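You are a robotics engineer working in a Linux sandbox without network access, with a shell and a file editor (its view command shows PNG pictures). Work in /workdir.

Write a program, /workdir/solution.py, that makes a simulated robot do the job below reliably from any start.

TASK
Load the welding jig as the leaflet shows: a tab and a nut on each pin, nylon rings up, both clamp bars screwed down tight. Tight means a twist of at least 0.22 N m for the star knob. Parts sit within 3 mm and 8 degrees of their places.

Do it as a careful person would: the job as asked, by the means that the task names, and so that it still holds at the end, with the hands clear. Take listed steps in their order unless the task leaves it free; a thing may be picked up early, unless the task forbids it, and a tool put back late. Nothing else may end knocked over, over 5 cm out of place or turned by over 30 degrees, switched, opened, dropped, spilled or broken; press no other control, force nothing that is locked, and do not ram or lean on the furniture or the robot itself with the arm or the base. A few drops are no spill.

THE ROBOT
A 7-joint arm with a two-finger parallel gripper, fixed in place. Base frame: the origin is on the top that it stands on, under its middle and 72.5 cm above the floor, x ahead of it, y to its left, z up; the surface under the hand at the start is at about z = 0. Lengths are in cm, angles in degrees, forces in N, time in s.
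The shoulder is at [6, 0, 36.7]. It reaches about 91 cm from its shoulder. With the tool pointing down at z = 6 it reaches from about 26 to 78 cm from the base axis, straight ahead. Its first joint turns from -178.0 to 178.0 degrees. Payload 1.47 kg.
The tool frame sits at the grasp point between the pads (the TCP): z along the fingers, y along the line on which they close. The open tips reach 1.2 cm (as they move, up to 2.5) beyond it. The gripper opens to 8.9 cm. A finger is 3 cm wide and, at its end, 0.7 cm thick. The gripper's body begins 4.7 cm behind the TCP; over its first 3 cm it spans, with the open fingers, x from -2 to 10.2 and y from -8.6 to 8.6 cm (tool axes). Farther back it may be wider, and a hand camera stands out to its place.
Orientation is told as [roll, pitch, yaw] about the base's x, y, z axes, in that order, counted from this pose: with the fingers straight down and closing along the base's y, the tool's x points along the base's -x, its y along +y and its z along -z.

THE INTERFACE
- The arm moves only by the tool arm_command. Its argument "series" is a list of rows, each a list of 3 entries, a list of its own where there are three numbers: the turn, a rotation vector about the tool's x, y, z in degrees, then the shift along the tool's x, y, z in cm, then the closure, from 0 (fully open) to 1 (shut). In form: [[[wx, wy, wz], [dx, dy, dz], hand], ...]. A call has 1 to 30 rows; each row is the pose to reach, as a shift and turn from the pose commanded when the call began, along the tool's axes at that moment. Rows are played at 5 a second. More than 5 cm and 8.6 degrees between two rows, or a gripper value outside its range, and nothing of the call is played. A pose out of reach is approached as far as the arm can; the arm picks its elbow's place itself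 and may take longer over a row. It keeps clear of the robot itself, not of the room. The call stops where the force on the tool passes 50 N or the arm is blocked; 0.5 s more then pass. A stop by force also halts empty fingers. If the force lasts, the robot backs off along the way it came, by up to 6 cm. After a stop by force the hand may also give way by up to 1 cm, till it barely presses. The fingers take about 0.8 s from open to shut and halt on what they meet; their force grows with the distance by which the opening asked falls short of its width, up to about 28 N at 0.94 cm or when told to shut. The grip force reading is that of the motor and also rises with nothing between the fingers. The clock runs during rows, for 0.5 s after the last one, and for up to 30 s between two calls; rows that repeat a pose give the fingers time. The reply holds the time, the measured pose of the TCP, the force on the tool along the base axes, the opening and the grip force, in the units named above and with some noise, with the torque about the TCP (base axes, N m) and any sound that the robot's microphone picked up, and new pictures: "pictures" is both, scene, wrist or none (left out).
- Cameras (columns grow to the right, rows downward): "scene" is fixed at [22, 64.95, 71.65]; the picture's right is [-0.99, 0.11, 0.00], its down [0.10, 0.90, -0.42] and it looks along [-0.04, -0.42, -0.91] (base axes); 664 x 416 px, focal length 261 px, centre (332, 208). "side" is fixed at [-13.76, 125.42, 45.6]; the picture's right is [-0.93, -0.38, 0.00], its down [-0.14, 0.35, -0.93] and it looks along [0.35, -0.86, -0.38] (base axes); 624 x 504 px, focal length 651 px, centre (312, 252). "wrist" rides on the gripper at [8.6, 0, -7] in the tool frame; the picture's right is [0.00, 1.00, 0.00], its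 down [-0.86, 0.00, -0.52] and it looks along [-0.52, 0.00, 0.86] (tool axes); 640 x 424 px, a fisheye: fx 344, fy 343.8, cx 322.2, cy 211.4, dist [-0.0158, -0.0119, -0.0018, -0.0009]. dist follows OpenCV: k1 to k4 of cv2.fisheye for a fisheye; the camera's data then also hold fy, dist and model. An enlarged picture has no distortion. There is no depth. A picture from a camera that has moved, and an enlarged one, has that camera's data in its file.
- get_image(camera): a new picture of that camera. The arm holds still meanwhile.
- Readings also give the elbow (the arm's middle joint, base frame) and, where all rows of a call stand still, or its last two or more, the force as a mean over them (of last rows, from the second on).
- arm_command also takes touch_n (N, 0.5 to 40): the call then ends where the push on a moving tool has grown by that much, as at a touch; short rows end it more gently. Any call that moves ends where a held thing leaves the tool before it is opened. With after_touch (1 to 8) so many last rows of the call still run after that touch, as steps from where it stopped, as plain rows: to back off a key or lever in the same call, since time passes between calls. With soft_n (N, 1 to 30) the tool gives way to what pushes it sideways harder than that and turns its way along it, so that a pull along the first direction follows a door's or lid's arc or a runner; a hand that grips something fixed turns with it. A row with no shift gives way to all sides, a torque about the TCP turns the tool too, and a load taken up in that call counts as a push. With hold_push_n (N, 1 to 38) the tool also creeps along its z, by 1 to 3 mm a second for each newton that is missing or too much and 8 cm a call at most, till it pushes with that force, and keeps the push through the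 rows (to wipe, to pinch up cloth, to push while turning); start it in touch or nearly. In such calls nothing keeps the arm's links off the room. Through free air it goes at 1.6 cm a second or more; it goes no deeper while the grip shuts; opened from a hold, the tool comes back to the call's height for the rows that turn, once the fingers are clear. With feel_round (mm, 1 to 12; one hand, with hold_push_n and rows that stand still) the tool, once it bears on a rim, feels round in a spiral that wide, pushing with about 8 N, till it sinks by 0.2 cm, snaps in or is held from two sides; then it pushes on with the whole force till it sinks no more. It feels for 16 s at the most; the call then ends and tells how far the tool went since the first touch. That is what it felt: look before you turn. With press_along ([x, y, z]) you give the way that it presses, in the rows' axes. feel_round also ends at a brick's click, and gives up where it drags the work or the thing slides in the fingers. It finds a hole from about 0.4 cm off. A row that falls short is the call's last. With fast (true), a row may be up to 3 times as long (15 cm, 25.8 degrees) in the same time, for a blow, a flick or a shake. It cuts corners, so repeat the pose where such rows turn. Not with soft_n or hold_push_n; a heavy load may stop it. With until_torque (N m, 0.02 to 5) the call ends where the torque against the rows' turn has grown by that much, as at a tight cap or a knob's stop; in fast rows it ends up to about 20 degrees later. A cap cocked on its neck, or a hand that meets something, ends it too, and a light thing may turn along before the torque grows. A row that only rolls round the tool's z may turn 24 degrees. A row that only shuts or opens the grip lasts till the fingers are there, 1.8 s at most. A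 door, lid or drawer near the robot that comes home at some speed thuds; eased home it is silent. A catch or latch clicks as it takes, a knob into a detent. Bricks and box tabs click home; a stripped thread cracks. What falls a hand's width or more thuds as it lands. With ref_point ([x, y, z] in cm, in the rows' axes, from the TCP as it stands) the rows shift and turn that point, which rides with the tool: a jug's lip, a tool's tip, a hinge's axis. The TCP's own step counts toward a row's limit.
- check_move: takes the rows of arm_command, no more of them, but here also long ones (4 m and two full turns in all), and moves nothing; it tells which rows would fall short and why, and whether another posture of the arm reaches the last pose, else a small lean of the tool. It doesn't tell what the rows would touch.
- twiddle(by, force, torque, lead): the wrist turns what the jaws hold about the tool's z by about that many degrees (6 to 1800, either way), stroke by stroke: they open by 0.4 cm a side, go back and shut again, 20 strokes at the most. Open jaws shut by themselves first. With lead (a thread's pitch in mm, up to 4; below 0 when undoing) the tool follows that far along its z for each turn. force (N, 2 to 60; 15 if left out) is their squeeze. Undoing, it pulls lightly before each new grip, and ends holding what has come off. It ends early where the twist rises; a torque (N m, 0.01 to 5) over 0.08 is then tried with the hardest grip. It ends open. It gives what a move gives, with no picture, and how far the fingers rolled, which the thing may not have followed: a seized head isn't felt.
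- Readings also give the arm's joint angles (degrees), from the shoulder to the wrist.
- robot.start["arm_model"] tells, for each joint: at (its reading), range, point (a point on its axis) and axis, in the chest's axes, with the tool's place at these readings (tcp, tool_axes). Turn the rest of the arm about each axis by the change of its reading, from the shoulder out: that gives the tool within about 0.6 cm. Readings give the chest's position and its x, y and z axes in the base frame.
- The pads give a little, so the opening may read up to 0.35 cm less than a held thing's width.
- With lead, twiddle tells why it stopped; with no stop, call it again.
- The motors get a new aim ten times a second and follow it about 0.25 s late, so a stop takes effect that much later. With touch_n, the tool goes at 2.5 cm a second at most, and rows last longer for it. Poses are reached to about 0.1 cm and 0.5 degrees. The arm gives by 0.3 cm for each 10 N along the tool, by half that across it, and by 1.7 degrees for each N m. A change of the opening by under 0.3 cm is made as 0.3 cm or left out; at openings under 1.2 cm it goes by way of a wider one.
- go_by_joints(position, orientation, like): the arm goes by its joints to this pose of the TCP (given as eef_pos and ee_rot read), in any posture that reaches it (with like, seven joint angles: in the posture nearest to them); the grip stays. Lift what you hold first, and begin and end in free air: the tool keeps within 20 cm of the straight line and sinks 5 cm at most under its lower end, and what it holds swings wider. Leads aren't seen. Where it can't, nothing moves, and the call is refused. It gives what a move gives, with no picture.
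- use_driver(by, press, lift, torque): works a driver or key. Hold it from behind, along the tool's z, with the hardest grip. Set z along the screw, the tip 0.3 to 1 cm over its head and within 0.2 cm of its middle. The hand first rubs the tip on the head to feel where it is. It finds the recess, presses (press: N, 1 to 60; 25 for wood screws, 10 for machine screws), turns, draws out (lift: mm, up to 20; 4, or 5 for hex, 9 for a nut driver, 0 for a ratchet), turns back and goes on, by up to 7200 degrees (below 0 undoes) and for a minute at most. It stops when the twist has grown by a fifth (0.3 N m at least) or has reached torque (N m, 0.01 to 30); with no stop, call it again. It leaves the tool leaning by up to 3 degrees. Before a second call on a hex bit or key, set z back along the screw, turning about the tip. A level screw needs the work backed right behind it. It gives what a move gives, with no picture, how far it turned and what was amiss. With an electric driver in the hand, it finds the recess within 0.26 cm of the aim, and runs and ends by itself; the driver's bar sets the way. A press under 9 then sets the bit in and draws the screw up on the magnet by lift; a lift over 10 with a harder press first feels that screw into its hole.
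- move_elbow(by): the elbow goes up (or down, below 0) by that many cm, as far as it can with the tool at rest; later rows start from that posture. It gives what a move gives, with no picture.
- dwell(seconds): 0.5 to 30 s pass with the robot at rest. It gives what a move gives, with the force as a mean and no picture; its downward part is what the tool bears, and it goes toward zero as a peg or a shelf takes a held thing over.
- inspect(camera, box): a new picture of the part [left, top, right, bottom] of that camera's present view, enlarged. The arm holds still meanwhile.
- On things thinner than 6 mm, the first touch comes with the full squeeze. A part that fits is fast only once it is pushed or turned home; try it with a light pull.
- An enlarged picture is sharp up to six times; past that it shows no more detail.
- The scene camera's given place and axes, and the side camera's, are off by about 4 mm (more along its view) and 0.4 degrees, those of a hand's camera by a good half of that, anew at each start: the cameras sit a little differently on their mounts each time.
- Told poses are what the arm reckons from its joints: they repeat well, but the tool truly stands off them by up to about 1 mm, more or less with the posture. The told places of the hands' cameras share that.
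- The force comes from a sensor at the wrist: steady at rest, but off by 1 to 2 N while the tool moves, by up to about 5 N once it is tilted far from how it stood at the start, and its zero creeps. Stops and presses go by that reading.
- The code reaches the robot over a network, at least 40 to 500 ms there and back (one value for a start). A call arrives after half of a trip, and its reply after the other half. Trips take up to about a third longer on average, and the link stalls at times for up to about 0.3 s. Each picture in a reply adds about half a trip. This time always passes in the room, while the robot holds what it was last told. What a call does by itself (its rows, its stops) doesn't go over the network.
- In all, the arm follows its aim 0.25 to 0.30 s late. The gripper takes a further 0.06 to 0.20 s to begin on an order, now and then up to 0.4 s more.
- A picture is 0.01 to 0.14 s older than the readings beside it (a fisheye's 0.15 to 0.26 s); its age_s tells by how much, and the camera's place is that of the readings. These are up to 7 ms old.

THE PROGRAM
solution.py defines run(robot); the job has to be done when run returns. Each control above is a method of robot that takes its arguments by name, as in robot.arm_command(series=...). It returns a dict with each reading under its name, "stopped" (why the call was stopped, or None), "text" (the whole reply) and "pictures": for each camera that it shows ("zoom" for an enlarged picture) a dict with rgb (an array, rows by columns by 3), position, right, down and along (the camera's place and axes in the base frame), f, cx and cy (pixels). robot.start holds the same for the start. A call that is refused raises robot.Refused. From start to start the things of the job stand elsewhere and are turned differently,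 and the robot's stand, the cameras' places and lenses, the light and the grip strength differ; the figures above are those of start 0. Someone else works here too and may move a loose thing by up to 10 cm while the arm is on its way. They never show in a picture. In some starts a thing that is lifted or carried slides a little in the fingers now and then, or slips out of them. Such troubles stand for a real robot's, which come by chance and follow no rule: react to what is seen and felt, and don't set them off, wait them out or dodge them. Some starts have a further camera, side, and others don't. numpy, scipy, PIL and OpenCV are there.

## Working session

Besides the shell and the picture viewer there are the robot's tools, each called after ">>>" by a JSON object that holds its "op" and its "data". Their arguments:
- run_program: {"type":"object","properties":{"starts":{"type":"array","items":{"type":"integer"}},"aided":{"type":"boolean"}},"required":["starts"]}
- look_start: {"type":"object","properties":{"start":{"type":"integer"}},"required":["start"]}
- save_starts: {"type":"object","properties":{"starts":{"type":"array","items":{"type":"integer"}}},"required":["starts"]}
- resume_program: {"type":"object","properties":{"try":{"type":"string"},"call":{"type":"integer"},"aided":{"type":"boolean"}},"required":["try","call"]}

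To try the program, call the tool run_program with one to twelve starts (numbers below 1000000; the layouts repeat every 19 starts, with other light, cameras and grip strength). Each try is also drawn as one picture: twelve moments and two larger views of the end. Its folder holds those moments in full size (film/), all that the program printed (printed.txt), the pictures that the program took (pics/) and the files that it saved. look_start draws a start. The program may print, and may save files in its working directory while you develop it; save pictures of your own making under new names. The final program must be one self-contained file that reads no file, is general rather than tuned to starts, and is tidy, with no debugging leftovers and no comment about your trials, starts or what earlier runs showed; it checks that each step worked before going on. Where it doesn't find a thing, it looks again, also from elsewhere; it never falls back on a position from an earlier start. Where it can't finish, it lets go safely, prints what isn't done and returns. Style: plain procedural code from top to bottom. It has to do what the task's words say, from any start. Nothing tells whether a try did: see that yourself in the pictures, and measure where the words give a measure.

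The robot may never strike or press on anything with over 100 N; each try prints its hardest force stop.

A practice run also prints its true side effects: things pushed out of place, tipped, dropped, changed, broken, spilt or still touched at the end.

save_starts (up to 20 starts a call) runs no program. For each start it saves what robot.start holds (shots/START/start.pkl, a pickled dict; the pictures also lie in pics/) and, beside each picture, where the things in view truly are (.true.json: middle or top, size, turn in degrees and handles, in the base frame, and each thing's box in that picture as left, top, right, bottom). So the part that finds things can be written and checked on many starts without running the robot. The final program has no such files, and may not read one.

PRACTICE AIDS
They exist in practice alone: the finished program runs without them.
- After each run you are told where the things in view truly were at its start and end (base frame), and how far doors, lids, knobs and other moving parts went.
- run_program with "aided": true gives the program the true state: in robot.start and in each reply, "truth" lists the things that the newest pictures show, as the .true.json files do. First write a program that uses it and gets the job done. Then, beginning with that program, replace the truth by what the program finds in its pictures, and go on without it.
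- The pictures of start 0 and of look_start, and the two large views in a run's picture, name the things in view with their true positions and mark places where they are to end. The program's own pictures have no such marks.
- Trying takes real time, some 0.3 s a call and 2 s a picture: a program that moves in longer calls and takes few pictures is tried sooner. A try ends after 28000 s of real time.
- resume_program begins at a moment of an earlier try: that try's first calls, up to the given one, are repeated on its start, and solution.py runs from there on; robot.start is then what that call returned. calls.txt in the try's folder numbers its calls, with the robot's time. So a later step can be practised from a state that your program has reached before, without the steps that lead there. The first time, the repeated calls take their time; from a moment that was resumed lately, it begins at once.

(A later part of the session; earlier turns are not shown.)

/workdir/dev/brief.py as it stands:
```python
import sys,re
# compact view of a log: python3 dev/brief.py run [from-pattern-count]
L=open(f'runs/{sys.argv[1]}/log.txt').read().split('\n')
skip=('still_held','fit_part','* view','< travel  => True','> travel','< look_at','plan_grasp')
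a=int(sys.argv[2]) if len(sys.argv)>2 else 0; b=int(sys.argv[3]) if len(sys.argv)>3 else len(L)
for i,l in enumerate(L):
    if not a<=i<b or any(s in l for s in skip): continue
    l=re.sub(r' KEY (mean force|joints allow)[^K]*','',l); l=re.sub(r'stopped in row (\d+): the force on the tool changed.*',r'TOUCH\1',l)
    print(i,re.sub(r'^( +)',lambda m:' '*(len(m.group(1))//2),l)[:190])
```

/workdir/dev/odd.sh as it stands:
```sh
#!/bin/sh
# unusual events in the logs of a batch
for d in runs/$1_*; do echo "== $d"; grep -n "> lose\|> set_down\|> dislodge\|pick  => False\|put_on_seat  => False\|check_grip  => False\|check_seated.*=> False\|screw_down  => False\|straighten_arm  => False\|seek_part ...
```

>>> {"op": "run_program", "data": {"starts": [48,49,50,51,52,53,54,55,56], "aided": true}}

```text
start 48: the simulator could not run this start; take another

start 49: the program ran to its end; ended at 1110 s after 419 calls; force stops 0; side effects: none; picture: runs/025_start49/film.png
truly, at the start (base frame, cm): strap tab middle [74.9, -29.2, 2.3], turned -90.0 degrees; nylon insert nut middle [1.1, -26.4, 0.6], turned 94.0 degrees; strap tab middle [74.5, -38.3, 2.3], turned -95.0 degrees; nylon insert nut middle [17.2, -17.0, 0.6], turned -99.0 degrees; strap tab middle [66.9, -28.9, 2.3], turned -93.0 degrees; nylon insert nut middle [37.7, -5.0, 0.6], turned 152.0 degrees; strap tab middle [66.5, -38.1, 2.3], turned -89.0 degrees; nylon insert nut middle [4.6, -24.0, 0.6], turned 179.0 degrees; clamp bar middle [27.7, -28.2, 0.7], turned -12.0 degrees; clamp bar middle [6.4, -34.6, 0.7], turned 105.0 degrees; star knob middle [-9.1, -14.8, 1.4], turned -180.0 degrees; star knob middle [11.6, -17.4, 1.4], turned 49.0 degrees
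truly, at the end (base frame, cm): strap tab middle [34.4, -19.5, 3.1], turned -90.0 degrees; nylon insert nut middle [26.5, -19.5, 4.0], turned 120.0 degrees; strap tab middle [26.5, -19.6, 3.1], turned -90.0 degrees; nylon insert nut middle [43.5, -19.6, 4.0], turned -60.0 degrees; strap tab middle [51.5, -19.6, 3.1], turned -90.0 degrees; nylon insert nut middle [51.5, -19.6, 4.0], turned 120.0 degrees; strap tab middle [43.5, -19.5, 3.1], turned -90.0 degrees; nylon insert nut middle [34.4, -19.5, 4.0], turned 60.0 degrees; clamp bar middle [47.5, -21.5, 4.1], turned 0.0 degrees; clamp bar middle [30.4, -21.5, 4.1], turned 0.0 degrees; star knob middle [30.5, -21.6, 6.1], turned -153.0 degrees; star knob middle [47.5, -21.6, 6.1], turned 73.0 degrees; leaflet middle [38.8, -46.4, 13.3], turned 172.0 degrees
The jig is loaded and both knobs are tight.
clock 1110.1 views 87

start 50: the program ran to its end; ended at 844 s after 355 calls; force stops 1, the hardest at 50 N; side effects: none; picture: runs/025_start50/film.png
truly, at the start (base frame, cm): strap tab middle [65.0, 46.2, 2.3], turned -27.0 degrees; nylon insert nut middle [35.2, 20.4, 0.6], turned -33.0 degrees; strap tab middle [73.1, 41.8, 2.3], turned -32.0 degrees; nylon insert nut middle [36.7, -15.4, 0.6], turned 14.0 degrees; strap tab middle [61.2, 39.2, 2.3], turned -30.0 degrees; nylon insert nut middle [40.6, -17.5, 0.6], turned -82.0 degrees; strap tab middle [69.2, 34.8, 2.3], turned -26.0 degrees; nylon insert nut middle [32.4, 6.8, 0.6], turned 123.0 degrees; clamp bar middle [18.8, -5.8, 0.7], turned -82.0 degrees; clamp bar middle [26.9, 1.1, 0.7], turned 136.0 degrees; star knob middle [58.8, 11.8, 1.4], turned 36.0 degrees; star knob middle [35.7, 0.0, 1.4], turned 175.0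 degrees; leaflet middle [70.3, 1.7, 13.3], turned -141.0 degrees
truly, at the end (base frame, cm): strap tab middle [45.2, 17.7, 3.1], turned -45.0 degrees; nylon insert nut middle [57.3, 29.7, 4.0], turned -16.0 degrees; strap tab middle [39.6, 12.1, 3.1], turned -45.0 degrees; nylon insert nut middle [45.3, 17.7, 4.0], turned 45.0 degrees; strap tab middle [57.3, 29.7, 3.1], turned -45.0 degrees; nylon insert nut middle [39.6, 12.1, 4.0], turned -15.0 degrees; strap tab middle [51.7, 24.0, 3.1], turned -45.0 degrees; nylon insert nut middle [51.7, 24.1, 4.0], turned 164.0 degrees; clamp bar middle [43.9, 13.4, 4.1], turned 45.0 degrees; clamp bar middle [56.0, 25.4, 4.1], turned -135.0 degrees; star knob middle [55.9, 25.4, 6.1], turned 17.0 degrees; star knob middle [43.9, 13.4, 6.1], turned 144.0 degrees; leaflet middle [70.3, 1.7, 13.3], turned -141.0 degrees; parts board middle [67.1, 40.5, 1.0], turned -119.0 degrees
The jig is loaded and both knobs are tight.
clock 843.7 views 73

start 51: the program ran to its end; ended at 805 s after 315 calls; force stops 0; side effects: none; picture: runs/025_start51/film.png
truly, at the start (base frame, cm): strap tab middle [59.7, 47.5, 2.3], turned -22.0 degrees; nylon insert nut middle [38.3, -5.4, 0.6], turned -43.0 degrees; strap tab middle [68.2, 43.8, 2.3], turned -27.0 degrees; nylon insert nut middle [38.6, 23.4, 0.6], turned -47.0 degrees; strap tab middle [56.5, 40.1, 2.3], turned -25.0 degrees; nylon insert nut middle [44.6, -5.0, 0.6], turned 153.0 degrees; strap tab middle [65.0, 36.4, 2.3], turned -21.0 degrees; nylon insert nut middle [17.7, -21.5, 0.6], turned 41.0 degrees; clamp bar middle [21.2, -1.3, 0.7], turned -159.0 degrees; clamp bar middle [56.3, 6.2, 0.7], turned -133.0 degrees; star knob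 middle [31.8, -5.3, 1.4], turned 129.0 degrees; star knob middle [34.6, -23.7, 1.4], turned 146.0 degrees; leaflet middle [67.3, -5.4, 13.3], turned -137.0 degrees
truly, at the end (base frame, cm): strap tab middle [45.2, 10.6, 3.1], turned -45.0 degrees; nylon insert nut middle [45.2, 10.6, 4.0], turned -16.0 degrees; strap tab middle [39.5, 5.0, 3.1], turned -46.0 degrees; nylon insert nut middle [57.3, 22.6, 4.0], turned -77.0 degrees; strap tab middle [51.6, 17.0, 3.1], turned -45.0 degrees; nylon insert nut middle [51.7, 17.0, 4.0], turned 165.0 degrees; strap tab middle [57.3, 22.7, 3.1], turned -45.0 degrees; nylon insert nut middle [39.7, 4.9, 4.0], turned 105.0 degrees; clamp bar middle [43.9, 6.3, 4.1], turned -135.0 degrees; clamp bar middle [56.0, 18.3, 4.1], turned -135.0 degrees; star knob middle [55.9, 18.4, 6.1], turned 142.0 degrees; star knob middle [43.9, 6.3, 6.1], turned 122.0 degrees; leaflet middle [67.3, -5.4, 13.3], turned -137.0 degrees; parts board middle [62.4, 41.9, 1.0], turned -114.0 degrees
The jig is loaded and both knobs are tight.
clock 804.8 views 74

start 52: the program ran to its end; ended at 997 s after 444 calls; force stops 0; side effects: none; picture: runs/025_start52/film.png
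truly, at the start (base frame, cm): strap tab middle [5.4, 23.8, 2.3], turned 89.0 degrees; nylon insert nut middle [71.6, 19.0, 0.6], turned -4.0 degrees; strap tab middle [5.9, 33.0, 2.3], turned 84.0 degrees; nylon insert nut middle [29.6, 13.9, 0.6], turned 108.0 degrees; strap tab middle [13.4, 23.4, 2.3], turned 86.0 degrees; nylon insert nut middle [41.5, 35.7, 0.6], turned -39.0 degrees; strap tab middle [13.9, 32.6, 2.3], turned 90.0 degrees; nylon insert nut middle [80.3, 28.1, 0.6], turned -38.0 degrees; clamp bar middle [60.7, 30.9, 0.7], turned 4.0 degrees; clamp bar middle [74.5, 11.9, 0.7], turned -148.0 degrees; star knob middle [47.8, 35.9, 1.4], turned -19.0 degrees; star knob middle [54.2, 36.2, 1.4], turned 49.0 degrees
truly, at the end (base frame, cm): strap tab middle [31.5, 24.5, 3.1], turned 90.0 degrees; nylon insert nut middle [40.6, 24.5, 4.0], turned -1.0 degrees; strap tab middle [40.5, 24.5, 3.1], turned 90.0 degrees; nylon insert nut middle [23.5, 24.5, 4.0], turned 179.0 degrees; strap tab middle [48.5, 24.5, 3.1], turned -90.0 degrees; nylon insert nut middle [31.5, 24.5, 4.0], turned -1.0 degrees; strap tab middle [23.5, 24.6, 3.1], turned 90.0 degrees; nylon insert nut middle [48.5, 24.5, 4.0], turned 0.0 degrees; clamp bar middle [27.5, 26.5, 4.1], turned 0.0 degrees; clamp bar middle [44.6, 26.5, 4.1], turned 180.0 degrees; star knob middle [27.5, 26.6, 6.1], turned -29.0 degrees; star knob middle [44.5, 26.6, 6.1], turned 33.0 degrees; leaflet middle [36.4, 54.8, 13.3], turned -9.0 degrees; parts board middle [10.4, 28.2, 1.0], turned -4.0 degrees
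The jig is loaded and both knobs are tight.
clock 997.0 views 95

start 53: the program ran to its end; ended at 878 s after 363 calls; force stops 0; side effects: none; picture: runs/025_start53/film.png
truly, at the start (base frame, cm): strap tab middle [13.5, 78.0, 2.3], turned -33.0 degrees; nylon insert nut middle [29.0, 13.9, 0.6], turned -160.0 degrees; strap tab middle [21.0, 72.6, 2.3], turned -38.0 degrees; nylon insert nut middle [35.9, 16.1, 0.6], turned 112.0 degrees; strap tab middle [8.8, 71.4, 2.3], turned -36.0 degrees; nylon insert nut middle [39.7, 44.7, 0.6], turned 142.0 degrees; strap tab middle [16.3, 66.1, 2.3], turned -32.0 degrees; nylon insert nut middle [33.7, 23.0, 0.6], turned 52.0 degrees; clamp bar middle [4.9, 35.6, 0.7], turned -149.0 degrees; clamp bar middle [38.8, 0.9, 0.7], turned -4.0 degrees; star knob middle [31.8, 7.3, 1.4], turned -143.0 degrees; star knob middle [19.6, 4.6, 1.4], turned 51.0 degrees; leaflet middle [53.2, 38.8, 13.3], turned -89.0 degrees
truly, at the end (base frame, cm): strap tab middle [24.5, 26.5, 3.1], turned 0.0 degrees; nylon insert nut middle [24.5, 34.4, 4.0], turned -150.0 degrees; strap tab middle [24.5, 43.5, 3.1], turned 0.0 degrees; nylon insert nut middle [24.6, 26.5, 4.0], turned 151.0 degrees; strap tab middle [24.5, 34.4, 3.1], turned 180.0 degrees; nylon insert nut middle [24.6, 51.5, 4.0], turned 91.0 degrees; strap tab middle [24.5, 51.5, 3.1], turned 0.0 degrees; nylon insert nut middle [24.6, 43.5, 4.0], turned 90.0 degrees; clamp bar middle [26.6, 47.5, 4.1], turned -90.0 degrees; clamp bar middle [26.6, 30.5, 4.1], turned 90.0 degrees; star knob middle [26.6, 47.5, 6.1], turned -123.0 degrees; star knob middle [26.6, 30.5, 6.1], turned 57.0 degrees; leaflet middle [53.2, 38.8, 13.3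], turned -89.0 degrees
The jig is loaded and both knobs are tight.
clock 878.2 views 74

start 54: the program ran to its end; ended at 951 s after 399 calls; force stops 0; side effects: none; picture: runs/025_start54/film.png
truly, at the start (base frame, cm): strap tab middle [72.5, 47.4, 2.3], turned -70.0 degrees; nylon insert nut middle [48.8, 31.9, 0.6], turned -147.0 degrees; strap tab middle [75.3, 38.6, 2.3], turned -75.0 degrees; nylon insert nut middle [55.7, 3.2, 0.6], turned 180.0 degrees; strap tab middle [64.9, 45.0, 2.3], turned -73.0 degrees; nylon insert nut middle [29.8, 9.5, 0.6], turned -159.0 degrees; strap tab middle [67.7, 36.2, 2.3], turned -69.0 degrees; nylon insert nut middle [43.8, -2.9, 0.6], turned 72.0 degrees; clamp bar middle [36.4, 28.9, 0.7], turned 10.0 degrees; clamp bar middle [39.5, -20.9, 0.7], turned 34.0 degrees; star knob middle [23.9, 0.6, 1.4], turned 173.0 degrees; star knob middle [45.2, -12.0, 1.4], turned -26.0 degrees; carton of torch cups middle [46.3, -36.4, 4.5], turned -139.0 degrees; leaflet middle [74.5, -1.1, 13.3], turned -145.0 degrees
truly, at the end (base frame, cm): strap tab middle [43.2, 8.5, 3.1], turned -45.0 degrees; nylon insert nut middle [60.9, 26.2, 4.0], turned -133.0 degrees; strap tab middle [48.8, 14.2, 3.1], turned -45.0 degrees; nylon insert nut middle [55.1, 20.5, 4.0], turned -134.0 degrees; strap tab middle [55.2, 20.6, 3.1], turned -45.0 degrees; nylon insert nut middle [43.2, 8.5, 4.0], turned 164.0 degrees; strap tab middle [60.8, 26.2, 3.1], turned -45.0 degrees; nylon insert nut middle [48.8, 14.1, 4.0], turned 108.0 degrees; clamp bar middle [59.5, 22.0, 4.1], turned 45.0 degrees; clamp bar middle [47.4, 9.9, 4.1], turned 45.0 degrees; star knob middle [47.4, 9.9, 6.1], turned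 175.0 degrees; star knob middle [59.4, 21.9, 6.1], turned -4.0 degrees; leaflet middle [74.5, -1.1, 13.3], turned -145.0 degrees; parts board middle [70.1, 41.8, 1.0], turned -162.0 degrees
The jig is loaded and both knobs are tight.
clock 951.0 views 81

start 55: the program ran to its end; ended at 832 s after 351 calls; force stops 0; side effects: none; picture: runs/025_start55/film.png
truly, at the start (base frame, cm): strap tab middle [75.8, -12.1, 2.3], turned -81.0 degrees; nylon insert nut middle [13.2, -27.6, 0.6], turned -171.0 degrees; strap tab middle [76.9, -21.2, 2.3], turned -86.0 degrees; nylon insert nut middle [7.6, -19.4, 0.6], turned -15.0 degrees; strap tab middle [67.8, -13.0, 2.3], turned -84.0 degrees; nylon insert nut middle [6.1, -36.5, 0.6], turned 89.0 degrees; strap tab middle [69.0, -22.2, 2.3], turned -80.0 degrees; nylon insert nut middle [52.2, -29.3, 0.6], turned 84.0 degrees; clamp bar middle [29.7, -29.7, 0.7], turned -178.0 degrees; clamp bar middle [16.4, -37.2, 0.7], turned 134.0 degrees; star knob middle [38.7, -7.5, 1.4], turned -114.0 degrees; star knob middle [17.3, -19.7, 1.4], turned 34.0 degrees; leaflet middle [44.4, -45.2, 13.3], turned 178.0 degrees
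truly, at the end (base frame, cm): strap tab middle [39.5, -19.5, 3.1], turned -90.0 degrees; nylon insert nut middle [48.5, -19.5, 4.0], turned -120.0 degrees; strap tab middle [31.5, -19.5, 3.1], turned -90.0 degrees; nylon insert nut middle [39.5, -19.6, 4.0], turned 61.0 degrees; strap tab middle [48.5, -19.5, 3.1], turned -90.0 degrees; nylon insert nut middle [31.5, -19.6, 4.0], turned 121.0 degrees; strap tab middle [56.5, -19.5, 3.1], turned -89.0 degrees; nylon insert nut middle [56.5, -19.5, 4.0], turned 121.0 degrees; clamp bar middle [52.5, -21.6, 4.1], turned -179.0 degrees; clamp bar middle [35.5, -21.5, 4.1], turned 180.0 degrees; star knob middle [52.5, -21.6, 6.1], turned -147.0 degrees; star knob middle [35.5, -21.6, 6.1], turned -23.0 degrees; leaflet middle [44.4, -45.2, 13.3], turned 178.0 degrees; parts board middle [72.4, -17.1, 1.0], turned -173.0 degrees
The jig is loaded and both knobs are tight.
clock 832.4 views 76

start 56: the program ran to its end; ended at 900 s after 371 calls; force stops 0; side effects: none; picture: runs/025_start56/film.png
truly, at the start (base frame, cm): strap tab middle [63.5, 52.7, 2.3], turned -59.0 degrees; nylon insert nut middle [30.6, 18.0, 0.6], turned 57.0 degrees; strap tab middle [68.0, 44.7, 2.3], turned -64.0 degrees; nylon insert nut middle [27.1, 2.5, 0.6], turned 79.0 degrees; strap tab middle [56.5, 48.9, 2.3], turned -62.0 degrees; nylon insert nut middle [37.2, -2.5, 0.6], turned 169.0 degrees; strap tab middle [61.0, 40.8, 2.3], turned -58.0 degrees; nylon insert nut middle [15.7, -6.6, 0.6], turned 35.0 degrees; clamp bar middle [28.4, -7.4, 0.7], turned -111.0 degrees; clamp bar middle [28.1, -22.7, 0.7], turned 75.0 degrees; star knob middle [19.7, -1.1, 1.4], turned 89.0 degrees; star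 knob middle [42.5, -15.6, 1.4], turned -13.0 degrees; leaflet middle [63.8, 2.2, 13.3], turned -143.0 degrees; carton of torch cups middle [39.3, -36.4, 4.5], turned -139.0 degrees
truly, at the end (base frame, cm): strap tab middle [36.1, 8.5, 3.1], turned -45.0 degrees; nylon insert nut middle [53.8, 26.1, 4.0], turned 46.0 degrees; strap tab middle [41.7, 14.2, 3.1], turned -45.0 degrees; nylon insert nut middle [41.8, 14.1, 4.0], turned 105.0 degrees; strap tab middle [48.1, 20.6, 3.1], turned -45.0 degrees; nylon insert nut middle [48.1, 20.5, 4.0], turned -134.0 degrees; strap tab middle [53.7, 26.2, 3.1], turned -45.0 degrees; nylon insert nut middle [36.1, 8.5, 4.0], turned 105.0 degrees; clamp bar middle [52.4, 22.0, 4.1], turned -135.0 degrees; clamp bar middle [40.4, 9.9, 4.1], turned -135.0 degrees; star knob middle [40.3, 9.9, 6.1], turned 73.0 degrees; star knob middle [52.4, 21.9, 6.1], turned -32.0 degrees; leaflet middle [63.8, 2.2, 13.3], turned -143.0 degrees
The jig is loaded and both knobs are tight.
clock 900.0 views 76
```

```bash
cd /workdir; N=12 W=70 dev/odd.sh 025; ls runs/025_start48 2>/dev/null | head; cat runs/025_start48/printed.txt 2>/dev/null; grep -n -i 'force' runs/025_start50/log.txt | cut -c1-260
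```

```text
== runs/025_start48
269 < put_on_seat  => False ;270 > set_down [24.34 1.39 3.10 lean 0.0];361 - check_seated <nut [24.59 26.31 3.94 lean 0.3]> [24.43 26.39 4.00;362 > lose <nut [24.59 26.31 3.94 lean 0.3]> [24.43 26.39  4.  ];452 < seek_part  => True (30.6s);537 - check_seated <nut [24.30 9.22 3.81 lean 0.6]> [24.37 9.39 4.00 l;538 > lose <nut [24.30 9.22 3.81 lean 0.6]> [24.37  9.39  4.  ];584 < seek_part  => True (15.7s);770 - check_seated <knob [26.61 22.14 6.82 lean 0.5]> [26.47 22.38 6.8;771 > lose <knob [26.61 22.14 6.82 lean 0.5]> [26.47 22.38  6.85];
== runs/025_start49
280 > set_down [26.43 -19.57 3.10 lean 0.0];548 > lose <bar [6.49 -34.59 0.70 lean 0.0]> [  6.49 -34.59   0.7 ];616 < seek_part  => True (25.2s);618 < pick  => False (25.7s);
== runs/025_start50
250 > set_down [39.55 11.96 3.10 lean 0.0];526 > set_down [43.83 13.33 4.10 lean 0.0];
== runs/025_start51

== runs/025_start52
129 < pick  => False ;268 < put_on_seat  => False (2.3s);269 > set_down [31.17 24.61 3.10 lean 0.0];530 < put_on_seat  => False ;531 > set_down [40.17 24.61 4.00 lean 0.0];560 < put_on_seat  => False ;561 > set_down [40.17 24.61 4.00 lean 0.0];653 - check_seated <nut [48.15 24.83 4.07 lean 0.7]> [48.17 24.62 4.00;654 > lose <nut [48.15 24.83 4.07 lean 0.7]> [48.17 24.62  4.  ];700 < seek_part  => True (16.3s);
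== runs/025_start53
250 > set_down [24.56 26.53 3.10 lean 0.0];677 < screw_down  => False ;
== runs/025_start54
232 > set_down [48.85 14.15 3.10 lean 0.0];301 > set_down [43.20 8.49 3.10 lean 0.0];
== runs/025_start55

== runs/025_start56
206 > set_down [41.79 14.10 3.10 lean 0.0];275 > set_down [36.13 8.45 3.10 lean 0.0];
log.txt
pics
printed.txt
solution.py
v001.pkl
v002.pkl
v003.pkl
v004.pkl
v005.pkl
v006.pkl
143:      . t87 [57.36 29.64 4.86 | az -45.3 lean 1.0] w3.99 F [0.0, 0.0, 0.3] M [-0.05, -0.01, 0.0] J [34, 48, -5, 95, 7, 37, 69] stopped in row 24: the force on the tool changed by as much as was asked; the commanded pose now lies on the row's line, as far a
184:      . t116 [51.63 23.99 5.02 | az -45.3 lean 0.5] w3.99 F [0.0, 0.4, 0.0] M [-0.03, -0.02, 0.01] J [31, 37, -3, 116, 6, 26, 68] stopped in row 23: the force on the tool changed by as much as was asked; the commanded pose now lies on the row's line, as fa
225:      . t147 [45.18 17.77 5.29 | az -45.0 lean 18.6] w3.99 F [0.1, -0.1, 0.1] M [-0.03, -0.05, -0.01] J [63, 31, -31, 139, -13, 10, 94] stopped in row 24: the force on the tool changed by as much as was asked; the commanded pose now lies on the row's line,
257:    . t186 [42.97 33.16 2.60 | az 41.7 lean 30.1] w5.81 F [-0.1, -0.1, 0.1] M [-0.01, -0.03, 0.01] J [50, 43, -11, 138, -12, -32, 15] stopped in row 13: the force on the tool changed by as much as was asked; the commanded pose now lies on the row's line, a
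294:      . t217 [39.69 11.92 5.37 | az -45.1 lean 0.5] w3.99 F [-0.3, -0.4, 0.6] M [-0.03, 0.0, 0.01] J [52, 23, -25, 147, 43, 15, 31] stopped in row 24: the force on the tool changed by as much as was asked; the commanded pose now lies on the row's line, as 
335:      . t244 [57.30 29.65 7.24 | az 44.5 lean 0.6] w1.63 F [-0.5, 0.3, -0.2] M [-0.05, -0.02, 0.0] J [42, 45, -14, 96, 15, 40, -23] stopped in row 10: the force on the tool changed by as much as was asked; the commanded pose now lies on the row's line, as 
418:      . t311 [45.28 17.63 6.05 | az 44.6 lean 0.6] w1.63 F [-0.5, -0.1, 0.1] M [0.0, -0.05, 0.01] J [47, 27, -19, 134, 26, 21, -40] stopped in row 19: the force on the tool changed by as much as was asked; the commanded pose now lies on the row's line, as 
500:      . t374 [55.82 25.16 6.48 | az 44.7 lean 9.7] w1.79 F [-0.5, -0.3, -2.2] M [0.03, -0.05, 0.01] J [46, 48, -22, 94, 18, 50, -28] stopped in row 26: the force on the tool changed by as much as was asked; the commanded pose now lies on the row's line, as
521:    . t392 [18.96 -6.32 3.39 | az -55.0 lean 39.9] w2.81 F [-0.2, 0.2, -0.3] M [-0.01, 0.0, 0.01] J [13, 33, -41, 154, 48, 53, -23] stopped in row 1: the force on the tool passed its limit at 50 N (the readings are from after the stop); the commanded pose 
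533:    . t404 [32.91 -9.42 3.37 | az -19.2 lean 39.9] w1.79 F [-0.4, -0.3, -1.8] M [0.02, -0.08, -0.04] J [19, 43, -36, 126, 28, 62, -21] stopped in row 13: the force on the tool changed by as much as was asked; the commanded pose now lies on the row's line, 
570:      . t435 [43.87 13.37 6.41 | az 44.8 lean 0.2] w1.79 F [-0.5, -0.3, -2.1] M [0.05, -0.07, 0.0] J [45, 24, -21, 141, 27, 18, -45] stopped in row 26: the force on the tool changed by as much as was asked; the commanded pose now lies on the row's line, as
611:      . t459 [55.89 25.35 9.11 | az 30.2 lean 0.4] w3.57 F [-0.5, -0.4, 0.1] M [0.08, -0.04, 0.01] J [49, 40, -24, 106, 25, 38, -19] stopped in row 9: the force on the tool changed by as much as was asked; the commanded pose now lies on the row's line, as 
668:      . t660 [43.97 13.21 9.17 | az -65.4 lean 0.4] w3.61 F [-0.5, 0.6, 0.2] M [0.08, 0.08, 0.01] J [38, 17, -16, 142, 13, 21, 74] stopped in row 7: the force on the tool changed by as much as was asked; the commanded pose now lies on the row's line, as fa
```

```bash
cd /workdir; tail -12 runs/025_start48/log.txt | cut -c1-220; ls -la --time-style=full-iso runs/025_start48 | tail -4; ls -la --time-style=full-iso runs/025_start48/log.txt runs/025_start49/log.txt runs/025_start50/log.txt; echo; python3 dev/brief.py 025_start48 0 60 | cut -c1-170; grep -n 'jig_correction\|check_seated' runs/025_start48/log.txt | cut -c1-190
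```

```text
            . t1024 [43.35 22.73 20.12 | az 31.4 lean 3.0] w8.89 F [-0.9, 1.1, -0.7] M [-0.12, -0.15, 0.02] J [129, -68, -85, 130, -72, 77, 47]  g0
          < travel  => True 
        < look_at  => True 
        * view120 f470
        > look_at [42.47 22.32  2.  ] 27.20 10 [110  80  50  30] slanted=True
          > travel [41.80 22.99 20.12 | az 141.5 lean 3.0]
            . t1029 [41.82 23.03 20.14 | az 141.6 lean 3.1] w8.89 F [-0.6, 1.2, -0.9] M [-0.14, -0.1, 0.03] J [131, -80, -81, 128, -74, 89, -60]  g0
          < travel  => True 
        < look_at  => True 
        * view121 f473
        > look_at [42.47 22.32  2.  ] 27.20 10 [-110  -80  -50  -30] slanted=True
          > travel [42.55 21.38 20.12 | az -78.5 lean 3.0]
-rw-r--r--   1 agent agent 119159 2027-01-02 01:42:46.126302684 +0000 v118.pkl
-rw-r--r--   1 agent agent 115779 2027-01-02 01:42:51.771494319 +0000 v119.pkl
-rw-r--r--   1 agent agent 138278 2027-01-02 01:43:14.961839499 +0000 v120.pkl
-rw-r--r--   1 agent agent 130756 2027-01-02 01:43:18.244694167 +0000 v121.pkl
-rw-r--r-- 1 agent agent 99453 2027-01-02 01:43:18.367495441 +0000 runs/025_start48/log.txt
-rw-r--r-- 1 agent agent 81823 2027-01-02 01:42:15.242704115 +0000 runs/025_start49/log.txt
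-rw-r--r-- 1 agent agent 74114 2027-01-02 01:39:02.291484640 +0000 runs/025_start50/log.txt

0 . t0 [28.94 23.36 30.16 | az 179.8 lean 0.3] w8.89 F [0.0, 0.0, 0.0] M [0.0, 0.0, 0.0] J [42, -26, 2, 146, 1, 60, -135]  g0
1 > find_jig 
2  > look_at [21. 13.  0.] 40 33.00
4    . t4 [22.64 9.00 33.01 | az 111.0 lean 21.1] w8.89 F [0.1, -0.1, -0.2] M [0.01, 0.02, -0.01] J [17, -61, -11, 161, 11, 82, -100]  g0
8 < find_jig  => True 
9 > find_leaflet 
10  > look_at [28.48 14.25  0.  ] 40 33.00
12    . t9 [24.87 11.88 33.00 | az 32.3 lean 21.1] w8.89 F [-0.3, 0.4, 0.1] M [-0.07, -0.05, -0.03] J [0, -87, 22, 170, 33, 77, -30]  g0
16  - fit_leaflet view2 [24.48 14.26 0.00 | az -90.1 lean 0.0] => ([45.43 14.16 0.18 | az -83.3 lean 0.0], 0.69) (2.0s)
17 < find_leaflet  => True (2.1s)
18 > calibrate 
19  > look_at [24.49 21.26  2.8 ] 19 twists=(-130)
21    . t17 [23.61 26.06 12.15 | az -80.7 lean 21.2] w8.89 F [0.2, -0.2, 0.6] M [0.07, 0.02, 0.01] J [-44, -24, 110, 145, 15, 44, 132]  g0
25  > look_at [24.46  7.26  2.8 ] 19 twists=(-45)
27    . t23 [24.73 7.02 13.30 | az -23.7 lean 9.1] w8.89 F [0.3, 0.0, 0.3] M [-0.01, 0.04, 0.0] J [6, -24, 13, 176, 20, 35, 24]  g0
31  > look_at [24.49 21.26  2.8 ] 19 twists=(45)
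33    . t30 [24.83 16.33 12.15 | az 93.9 lean 21.1] w8.89 F [-0.2, 0.5, -0.1] M [-0.07, -0.03, -0.03] J [87, -49, -96, 173, -80, 29, -24]  g0
37  > look_at [24.46  7.26  2.8 ] 19 twists=(130)
39    . t34 [28.85 4.99 12.13 | az 151.5 lean 21.1] w8.89 F [0.1, 0.2, -0.1] M [-0.02, 0.03, 0.0] J [82, -62, -93, 156, -58, 67, -104]  g0
43 < calibrate  => True 
44 > survey 
45  > look_at [28.39 13.88  0.  ] 40 33.00
47    . t40 [24.73 11.53 33.02 | az 31.8 lean 21.0] w8.89 F [-0.5, 0.3, 0.1] M [-0.06, -0.08, -0.03] J [43, -82, -8, 172, -12, 69, 11]  g0
53  - look_again <tab [17.82 47.45 2.30 | az 150.9 lean 0.0]> => True 
56  - look_again <tab [29.81 50.11 2.30 | az 148.7 lean 0.0]> => True 
59  - look_again <tab [26.01 43.04 2.30 | az 154.0 lean 0.0]> => True 
135:    - jig_correction [24.43 26.39 3.10 | az -0.2 lean 0.0] => [0.03 -0.03 -0.01 | az 0.0 lean 0.0] 
148:  - check_seated <tab [24.49 26.42 3.13 | az 180.0 lean 0.1]> [24.43 26.39 3.10 | az -0.2 lean 0.0] => True 
176:    - jig_correction [24.40 18.39 3.10 | az -0.2 lean 0.0] => [0.11 -0.16 -0.03 | az 0.0 lean 0.0] 
189:  - check_seated <tab [24.51 18.30 3.10 | az -0.1 lean 0.2]> [24.40 18.39 3.10 | az -0.2 lean 0.0] => True 
217:    - jig_correction [24.37 9.39 3.10 | az -0.2 lean 0.0] => [0.11 -0.09 0.00 | az 0.0 lean 0.0] 
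230:  - check_seated <tab [24.51 9.28 3.09 | az 179.9 lean 0.5]> [24.37 9.39 3.10 | az -0.2 lean 0.0] => True 
259:    - jig_correction [24.34 1.39 3.10 | az -0.2 lean 0.0] => [0.16 -0.09 -0.00 | az 0.0 lean 0.0] 
307:    - jig_correction [24.34 1.39 3.10 | az -0.2 lean 0.0] => [0.11 -0.12 -0.02 | az 0.0 lean 0.0] 
320:  - check_seated <tab [24.38 1.37 3.13 | az 0.1 lean 0.1]> [24.34 1.39 3.10 | az -0.2 lean 0.0] => True 
348:    - jig_correction [24.43 26.39 4.00 | az -90.2 lean 0.0] => [0.12 -0.10 -0.02 | az 0.0 lean 0.0] 
361:  - check_seated <nut [24.59 26.31 3.94 | az 29.5 lean 0.3]> [24.43 26.39 4.00 | az -90.2 lean 0.0] => False 
481:    - jig_correction [24.40 18.39 4.00 | az -90.2 lean 0.0] => [0.08 -0.03 0.00 | az 0.0 lean 0.0] 
495:  - check_seated <nut [24.33 18.28 3.86 | az 33.5 lean 0.4]> [24.40 18.39 4.00 | az -90.2 lean 0.0] => True 
523:    - jig_correction [24.37 9.39 4.00 | az -90.2 lean 0.0] => [0.17 -0.07 -0.02 | az 0.0 lean 0.0] 
537:  - check_seated <nut [24.30 9.22 3.81 | az 149.8 lean 0.6]> [24.37 9.39 4.00 | az -90.2 lean 0.0] => False 
621:    - jig_correction [24.34 1.39 4.00 | az -90.2 lean 0.0] => [0.05 -0.13 0.01 | az 0.0 lean 0.0] 
635:  - check_seated <nut [24.14 1.37 3.84 | az 89.8 lean 0.4]> [24.34 1.39 4.00 | az -90.2 lean 0.0] => True 
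664:    - jig_correction [26.47 22.38 4.10 | az -90.2 lean 0.0] => [0.17 -0.09 -0.02 | az 0.0 lean 0.0] 
677:  - check_seated <bar [26.68 22.31 4.08 | az -90.2 lean 0.1]> [26.47 22.38 4.10 | az -90.2 lean 0.0] => True 
707:    - jig_correction [26.41 5.38 4.10 | az -90.2 lean 0.0] => [0.15 0.02 0.03 | az 0.0 lean 0.0] 
721:  - check_seated <bar [26.56 5.30 4.01 | az -89.7 lean 0.2]> [26.41 5.38 4.10 | az -90.2 lean 0.0] => True 
756:    - jig_correction [26.47 22.38 6.85 | az -90.2 lean 0.0] => [0.00 0.00 0.00 | az 0.0 lean 0.0] 
770:  - check_seated <knob [26.61 22.14 6.82 | az 109.7 lean 0.5]> [26.47 22.38 6.85 | az -90.2 lean 0.0] => False 
```

```bash
cd /workdir; python3 dev/brief.py 025_start50 505 536 | cut -c1-240; python3 dev/brief.py 025_start53 660 700 | cut -c1-260;  grep -n 'jig_correction\|check_seated' runs/025_start52/log.txt | cut -c1-190
```

```text
505  - check_seated <bar [55.87 25.26 4.09 | az -135.2 lean 0.1]> [55.88 25.32 4.10 | az -135.1 lean 0.0] => True 
506 < fill  => <bar [55.95 25.25 4.07 | az -135.2 lean 0.6]> (1.5s)
507 > fill bar [43.83 13.33 4.10 | az -135.1 lean 0.0]
508  > pick <bar [18.80 -5.74 0.70 | az 97.4 lean 0.0]> [43.83 13.33 4.10 | az -135.1 lean 0.0]
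511    . t384 [21.06 -8.88 7.30 | az -54.7 lean 40.0] w4.29 F [-0.2, -0.2, -0.3] M [0.04, 0.0, -0.02] J [17, 28, -51, 151, 37, 59, -17]  g0
515   - look_again <bar [18.80 -5.74 0.70 | az 97.4 lean 0.0]> => True 
517   . t388 [21.00 -9.11 7.29 | az -54.7 lean 40.0] w4.29 F [-0.3, -0.1, 0.3] M [-0.02, -0.05, -0.02] J [17, 28, -51, 151, 37, 59, -17]  g0
518   . t389 [19.98 -7.68 5.34 | az -54.7 lean 40.1] w4.29 F [0.0, 0.1, -0.3] M [0.01, 0.01, 0.0] J [15, 30, -46, 153, 42, 56, -20]  g0
519   . t391 [19.03 -6.40 3.30 | az -54.7 lean 40.1] w4.29 F [-0.7, -0.1, -0.1] M [0.01, -0.07, -0.05] J [13, 34, -40, 154, 48, 53, -23]  g0
520   . t392 [18.96 -6.32 3.39 | az -55.0 lean 39.9] w2.81 F [-0.2, 0.2, -0.3] M [-0.01, 0.0, 0.01] J [13, 33, -41, 154, 48, 53, -23] stopped in row 1: the force on the tool passed its limit at 
521   . t395 [21.08 -9.16 7.36 | az -54.9 lean 39.7] w1.79 F [-0.6, 0.1, -2.0] M [-0.04, -0.07, -0.04] J [16, 27, -50, 151, 36, 59, -16]  g28
522   . t397 [21.04 -9.13 7.34 | az -54.9 lean 39.8] w1.79 F [-0.3, -0.2, -2.0] M [0.0, -0.04, -0.04] J [16, 27, -50, 151, 36, 59, -16]  g28
524  < pick  => True (4.3s)
525  > set_down [43.83 13.33 4.10 | az -135.1 lean 0.0]
528    . t400 [32.88 -9.36 7.37 | az -19.2 lean 39.9] w1.79 F [-0.9, 0.1, -2.1] M [-0.03, -0.1, -0.02] J [22, 37, -40, 128, 24, 66, -20]  g28
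531   . t401 [32.88 -9.47 4.88 | az -19.2 lean 39.9] w1.79 F [-0.2, -0.1, -2.1] M [0.0, -0.03, -0.01] J [20, 41, -37, 127, 26, 64, -21]  g28
532   . t404 [32.91 -9.42 3.37 | az -19.2 lean 39.9] w1.79 F [-0.4, -0.3, -1.8] M [0.02, -0.08, -0.04] J [19, 43, -36, 126, 28, 62, -21] TOUCH13
534   . t406 [32.91 -9.42 3.36 | az -19.2 lean 39.8] w3.27 F [-0.4, -0.4, 0.1] M [0.03, -0.05, -0.04] J [19, 43, -35, 126, 28, 62, -21]  g0
535   . t408 [34.65 -10.02 7.67 | az -19.2 lean 39.9] w3.27 F [-0.6, -0.3, -0.1] M [0.03, -0.06, -0.05] J [20, 38, -39, 124, 23, 68, -19]  g0
660   . t662 [26.83 30.94 9.56 | az 59.2 lean 27.2] w4.19 F [0.0, 0.2, -0.4] M [-0.08, -0.01, 0.04] J [50, 26, 6, 123, -5, 57, 1]  g0
661   . t663 [26.79 30.87 12.48 | az 59.2 lean 27.3] w4.19 F [0.0, 0.2, -0.5] M [-0.08, -0.01, 0.03] J [49, 22, 7, 123, -4, 61, 1]  g0
662  < put_on_seat  => True 
664  - check_seated <knob [26.61 30.56 6.91 | az 89.8 lean 0.2]> [26.61 30.53 6.85 | az -90.0 lean 0.0] => True 
665 < fill  => <knob [26.59 30.51 6.86 | az -90.4 lean 0.7]> (5.2s)
666 > tighten <knob [26.59 30.51 6.86 | az -90.4 lean 0.7]> [26.61 30.53 6.85 | az -90.0 lean 0.0]
667  > screw_down <knob [26.59 30.51 6.86 | az -90.4 lean 0.7]>
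669    . t668 [26.61 30.48 13.09 | az 146.3 lean 0.3] w5.02 F [-0.4, 0.3, -0.5] M [-0.06, -0.07, 0.02] J [37, 4, 17, 150, -3, 24, -88]  g0
671   . t671 [26.61 30.50 9.11 | az 146.3 lean 0.3] w5.02 F [-0.2, 0.4, -0.2] M [-0.08, -0.05, 0.04] J [39, 13, 14, 149, -10, 17, -82]  g0
672   . t713 [26.53 30.50 8.92 | az -34.7 lean 0.5] w5.21 F [-0.4, 0.1, -0.6] M [-0.02, -0.07, 0.03] J [60, 13, -3, 150, 4, 16, 87]  g0 KEY fingers rolled: 720.0 KEY strokes: 5
673   . t744 [26.62 30.53 8.89 | az -161.1 lean 0.1] w3.56 F [-0.6, 0.3, 0.1] M [-0.05, -0.1, 0.02] J [125, 31, -60, 145, 58, 32, 175] the arm has no room for the strokes g28 KEY fingers rolled:
674   . t746 [26.62 30.52 8.88 | az -161.1 lean 0.1] w8.88 F [-0.6, 0.3, -0.5] M [-0.06, -0.11, 0.02] J [125, 31, -60, 145, 58, 32, 175]  g0
675   . t747 [26.59 30.53 9.00 | az -161.1 lean 0.1] w8.88 F [-0.6, 0.2, -0.5] M [-0.05, -0.11, 0.02] J [125, 31, -61, 145, 58, 32, 175]  g0 KEY out of reach, approached as far as the arm can: r
676  < screw_down  => False 
677  > screw_down <knob [26.59 30.51 6.66 | az -90.4 lean 0.7]>
678   > straighten_arm 
679    ! check 16 would fall short: row 1, 2, 3, 4, 5, 6, 7, 8, 9, 10, 11, 12, 13, 14, 15, 16 (row 1: the arm would meet the robot's body; short by 2.7 cm and 0.0 degrees; another posture of the
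680    ! check 24 would fall short: row 1, 2, 3, 4, 5, 6, 7, 8, 9, 10, 11, 12, 13, 14, 15, 16, 17, 18, 19, 20, 21, 22, 23, 24 (row 1: the arm would meet the robot's body; short by 2.8 cm and 0.0
681    ! check 22 would fall short: row 1, 2, 3, 4, 5, 6, 7, 8, 9, 10, 11, 12, 13, 14, 15, 16, 17, 18, 19, 20, 21, 22 (row 1: the arm would meet the robot's body; short by 2.5 cm and 0.0 degrees
682    . t749 [26.59 30.53 8.99 | az -161.1 lean 0.1] w5.02 F [-0.5, 0.2, -0.5] M [-0.04, -0.1, 0.02] J [125, 31, -61, 145, 58, 32, 175]  g0 KEY out of reach, approached as far as the arm can: r
683    . t751 [33.09 40.88 24.43 | az -174.9 lean 34.9] w5.02 F [-0.7, 0.3, -0.4] M [-0.02, -0.14, -0.05] J [120, 0, -56, 145, 57, 0, 176]  g0
684    . t752 [37.21 49.37 37.13 | az 179.4 lean 50.0] w5.02 F [-0.6, 0.3, -0.6] M [0.01, -0.12, -0.07] J [117, 0, -53, 129, 59, 0, 174]  g0
685    . t754 [37.37 50.03 38.10 | az -127.4 lean 50.0] w5.02 F [-0.8, 0.8, -0.7] M [0.01, -0.12, -0.07] J [114, 0, -51, 129, 48, 0, 139]  g0
686    . t755 [37.37 50.60 38.85 | az -65.5 lean 50.0] w5.02 F [-0.9, 0.3, -0.8] M [0.04, -0.15, -0.1] J [112, 0, -50, 130, 33, 0, 106]  g0
687    . t757 [37.13 51.22 39.41 | az -30.7 lean 49.9] w5.02 F [-0.7, 0.3, -0.5] M [0.0, -0.12, -0.07] J [109, 0, -48, 130, 21, 0, 71]  g0
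688    . t758 [36.75 51.78 39.79 | az 2.2 lean 49.9] w5.02 F [-0.5, 0.4, -0.3] M [-0.02, -0.11, -0.07] J [107, 0, -47, 129, 10, 0, 35]  g0
689    . t760 [36.14 52.11 39.86 | az 60.1 lean 50.2] w5.02 F [-0.7, 0.4, -0.5] M [0.0, -0.13, -0.08] J [105, 0, -45, 130, -1, 0, 0]  g0
690    . t762 [32.58 46.01 36.11 | az 60.0 lean 25.2] w5.02 F [-0.6, 0.5, -0.4] M [-0.05, -0.11, -0.02] J [57, -5, 2, 126, 0, 33, 0]  g0
691    . t763 [27.01 36.34 35.92 | az 59.9 lean 0.4] w5.02 F [-0.6, 0.3, -0.5] M [-0.06, -0.13, 0.02] J [56, -10, 2, 123, 0, 67, 0]  g0
692   < straighten_arm  => True 
694    . t767 [26.46 30.40 12.93 | az 146.1 lean 0.4] w5.02 F [-0.6, 0.3, -0.2] M [-0.06, -0.12, 0.02] J [57, 4, -1, 150, 0, 25, -90]  g0
696   . t770 [26.53 30.40 8.91 | az 146.2 lean 0.4] w5.02 F [-0.7, 0.2, -0.6] M [-0.06, -0.13, 0.03] J [60, 13, -3, 149, 3, 17, -92]  g0
697   . t813 [26.56 30.53 8.67 | az -34.5 lean 0.6] w5.21 F [-0.9, 0.3, -0.3] M [-0.06, -0.15, 0.01] J [68, 14, -10, 149, 9, 17, 83]  g0 KEY fingers rolled: 720.0 KEY strokes: 5
698   . t871 [26.60 30.56 8.47 | az 10.2 lean 1.1] w5.21 F [-0.9, 0.2, 0.0] M [-0.08, -0.16, 0.01] J [49, 14, 6, 148, -4, 18, 49] the twist at the wrist rose to the torque asked for g0 KEY finge
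699   . t873 [26.60 30.56 8.46 | az 10.2 lean 1.1] w8.88 F [-0.9, 0.2, -0.1] M [-0.06, -0.17, 0.01] J [49, 14, 6, 148, -5, 18, 49]  g0
162:    - jig_correction [23.17 24.61 3.10 | az 90.0 lean 0.0] => [-0.00 -0.00 0.02 | az 0.0 lean 0.0] 
175:  - check_seated <tab [23.19 24.59 3.17 | az 90.4 lean 0.2]> [23.17 24.61 3.10 | az 90.0 lean 0.0] => True 
204:    - jig_correction [31.17 24.61 3.10 | az 90.0 lean 0.0] => [-0.03 -0.01 0.05 | az 0.0 lean 0.0] 
222:    - jig_correction [31.17 24.61 3.10 | az 90.0 lean 0.0] => [-0.02 -0.02 0.05 | az 0.0 lean 0.0] 
240:    - jig_correction [31.17 24.61 3.10 | az 90.0 lean 0.0] => [-0.02 -0.02 0.03 | az 0.0 lean 0.0] 
258:    - jig_correction [31.17 24.61 3.10 | az 90.0 lean 0.0] => [-0.04 -0.00 0.06 | az 0.0 lean 0.0] 
306:    - jig_correction [31.17 24.61 3.10 | az 90.0 lean 0.0] => [0.05 0.10 0.10 | az 0.0 lean 0.0] 
319:  - check_seated <tab [31.27 24.70 3.24 | az 90.4 lean 0.1]> [31.17 24.61 3.10 | az 90.0 lean 0.0] => True 
354:    - jig_correction [40.17 24.61 3.10 | az 90.0 lean 0.0] => [0.05 0.11 0.07 | az 0.0 lean 0.0] 
367:  - check_seated <tab [40.21 24.66 3.10 | az 90.2 lean 0.2]> [40.17 24.61 3.10 | az 90.0 lean 0.0] => True 
396:    - jig_correction [48.17 24.62 3.10 | az 90.0 lean 0.0] => [0.04 0.08 0.03 | az 0.0 lean 0.0] 
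414:    - jig_correction [48.17 24.62 3.10 | az 90.0 lean 0.0] => [0.03 0.07 0.03 | az 0.0 lean 0.0] 
427:  - check_seated <tab [48.24 24.72 3.15 | az -90.3 lean 0.2]> [48.17 24.62 3.10 | az 90.0 lean 0.0] => True 
455:    - jig_correction [23.17 24.61 4.00 | az 0.0 lean 0.0] => [0.03 0.07 0.04 | az 0.0 lean 0.0] 
469:  - check_seated <nut [23.09 24.54 3.96 | az 119.5 lean 1.2]> [23.17 24.61 4.00 | az 0.0 lean 0.0] => True 
497:    - jig_correction [31.17 24.61 4.00 | az 0.0 lean 0.0] => [-0.00 0.08 0.05 | az 0.0 lean 0.0] 
510:  - check_seated <nut [31.17 24.67 4.00 | az 60.0 lean 0.2]> [31.17 24.61 4.00 | az 0.0 lean 0.0] => True 
598:    - jig_correction [40.17 24.61 4.00 | az 0.0 lean 0.0] => [0.04 0.08 0.03 | az 0.0 lean 0.0] 
611:  - check_seated <nut [40.21 24.72 3.95 | az -0.1 lean 0.2]> [40.17 24.61 4.00 | az 0.0 lean 0.0] => True 
639:    - jig_correction [48.17 24.62 4.00 | az 0.0 lean 0.0] => [-0.06 0.07 -0.03 | az 0.0 lean 0.0] 
653:  - check_seated <nut [48.15 24.83 4.07 | az 59.4 lean 0.7]> [48.17 24.62 4.00 | az 0.0 lean 0.0] => False 
729:    - jig_correction [27.17 26.66 4.10 | az 0.0 lean 0.0] => [-0.01 -0.10 -0.00 | az 0.0 lean 0.0] 
742:  - check_seated <bar [27.13 26.53 4.12 | az -0.1 lean 0.4]> [27.17 26.66 4.10 | az 0.0 lean 0.0] => True 
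770:    - jig_correction [44.17 26.66 4.10 | az 0.0 lean 0.0] => [-0.03 0.02 -0.03 | az 0.0 lean 0.0] 
783:  - check_seated <bar [44.18 26.63 4.10 | az 0.1 lean 0.1]> [44.17 26.66 4.10 | az 0.0 lean 0.0] => True 
818:    - jig_correction [27.17 26.66 6.85 | az 0.0 lean 0.0] => [0.01 -0.07 -0.00 | az 0.0 lean 0.0] 
831:  - check_seated <knob [27.19 26.61 6.89 | az 60.0 lean 0.2]> [27.17 26.66 6.85 | az 0.0 lean 0.0] => True 
847:  - check_seated <knob [27.23 26.63 6.11 | az -0.1 lean 3.3]> [27.17 26.66 6.15 | az 0.0 lean 0.0] => True 
882:    - jig_correction [44.17 26.66 6.85 | az 0.0 lean 0.0] => [-0.01 -0.04 -0.04 | az 0.0 lean 0.0] 
895:  - check_seated <knob [44.14 26.67 6.75 | az 59.9 lean 0.2]> [44.17 26.66 6.85 | az 0.0 lean 0.0] => True 
911:  - check_seated <knob [44.13 26.63 5.82 | az 0.8 lean 2.0]> [44.17 26.66 6.15 | az 0.0 lean 0.0] => True 
```

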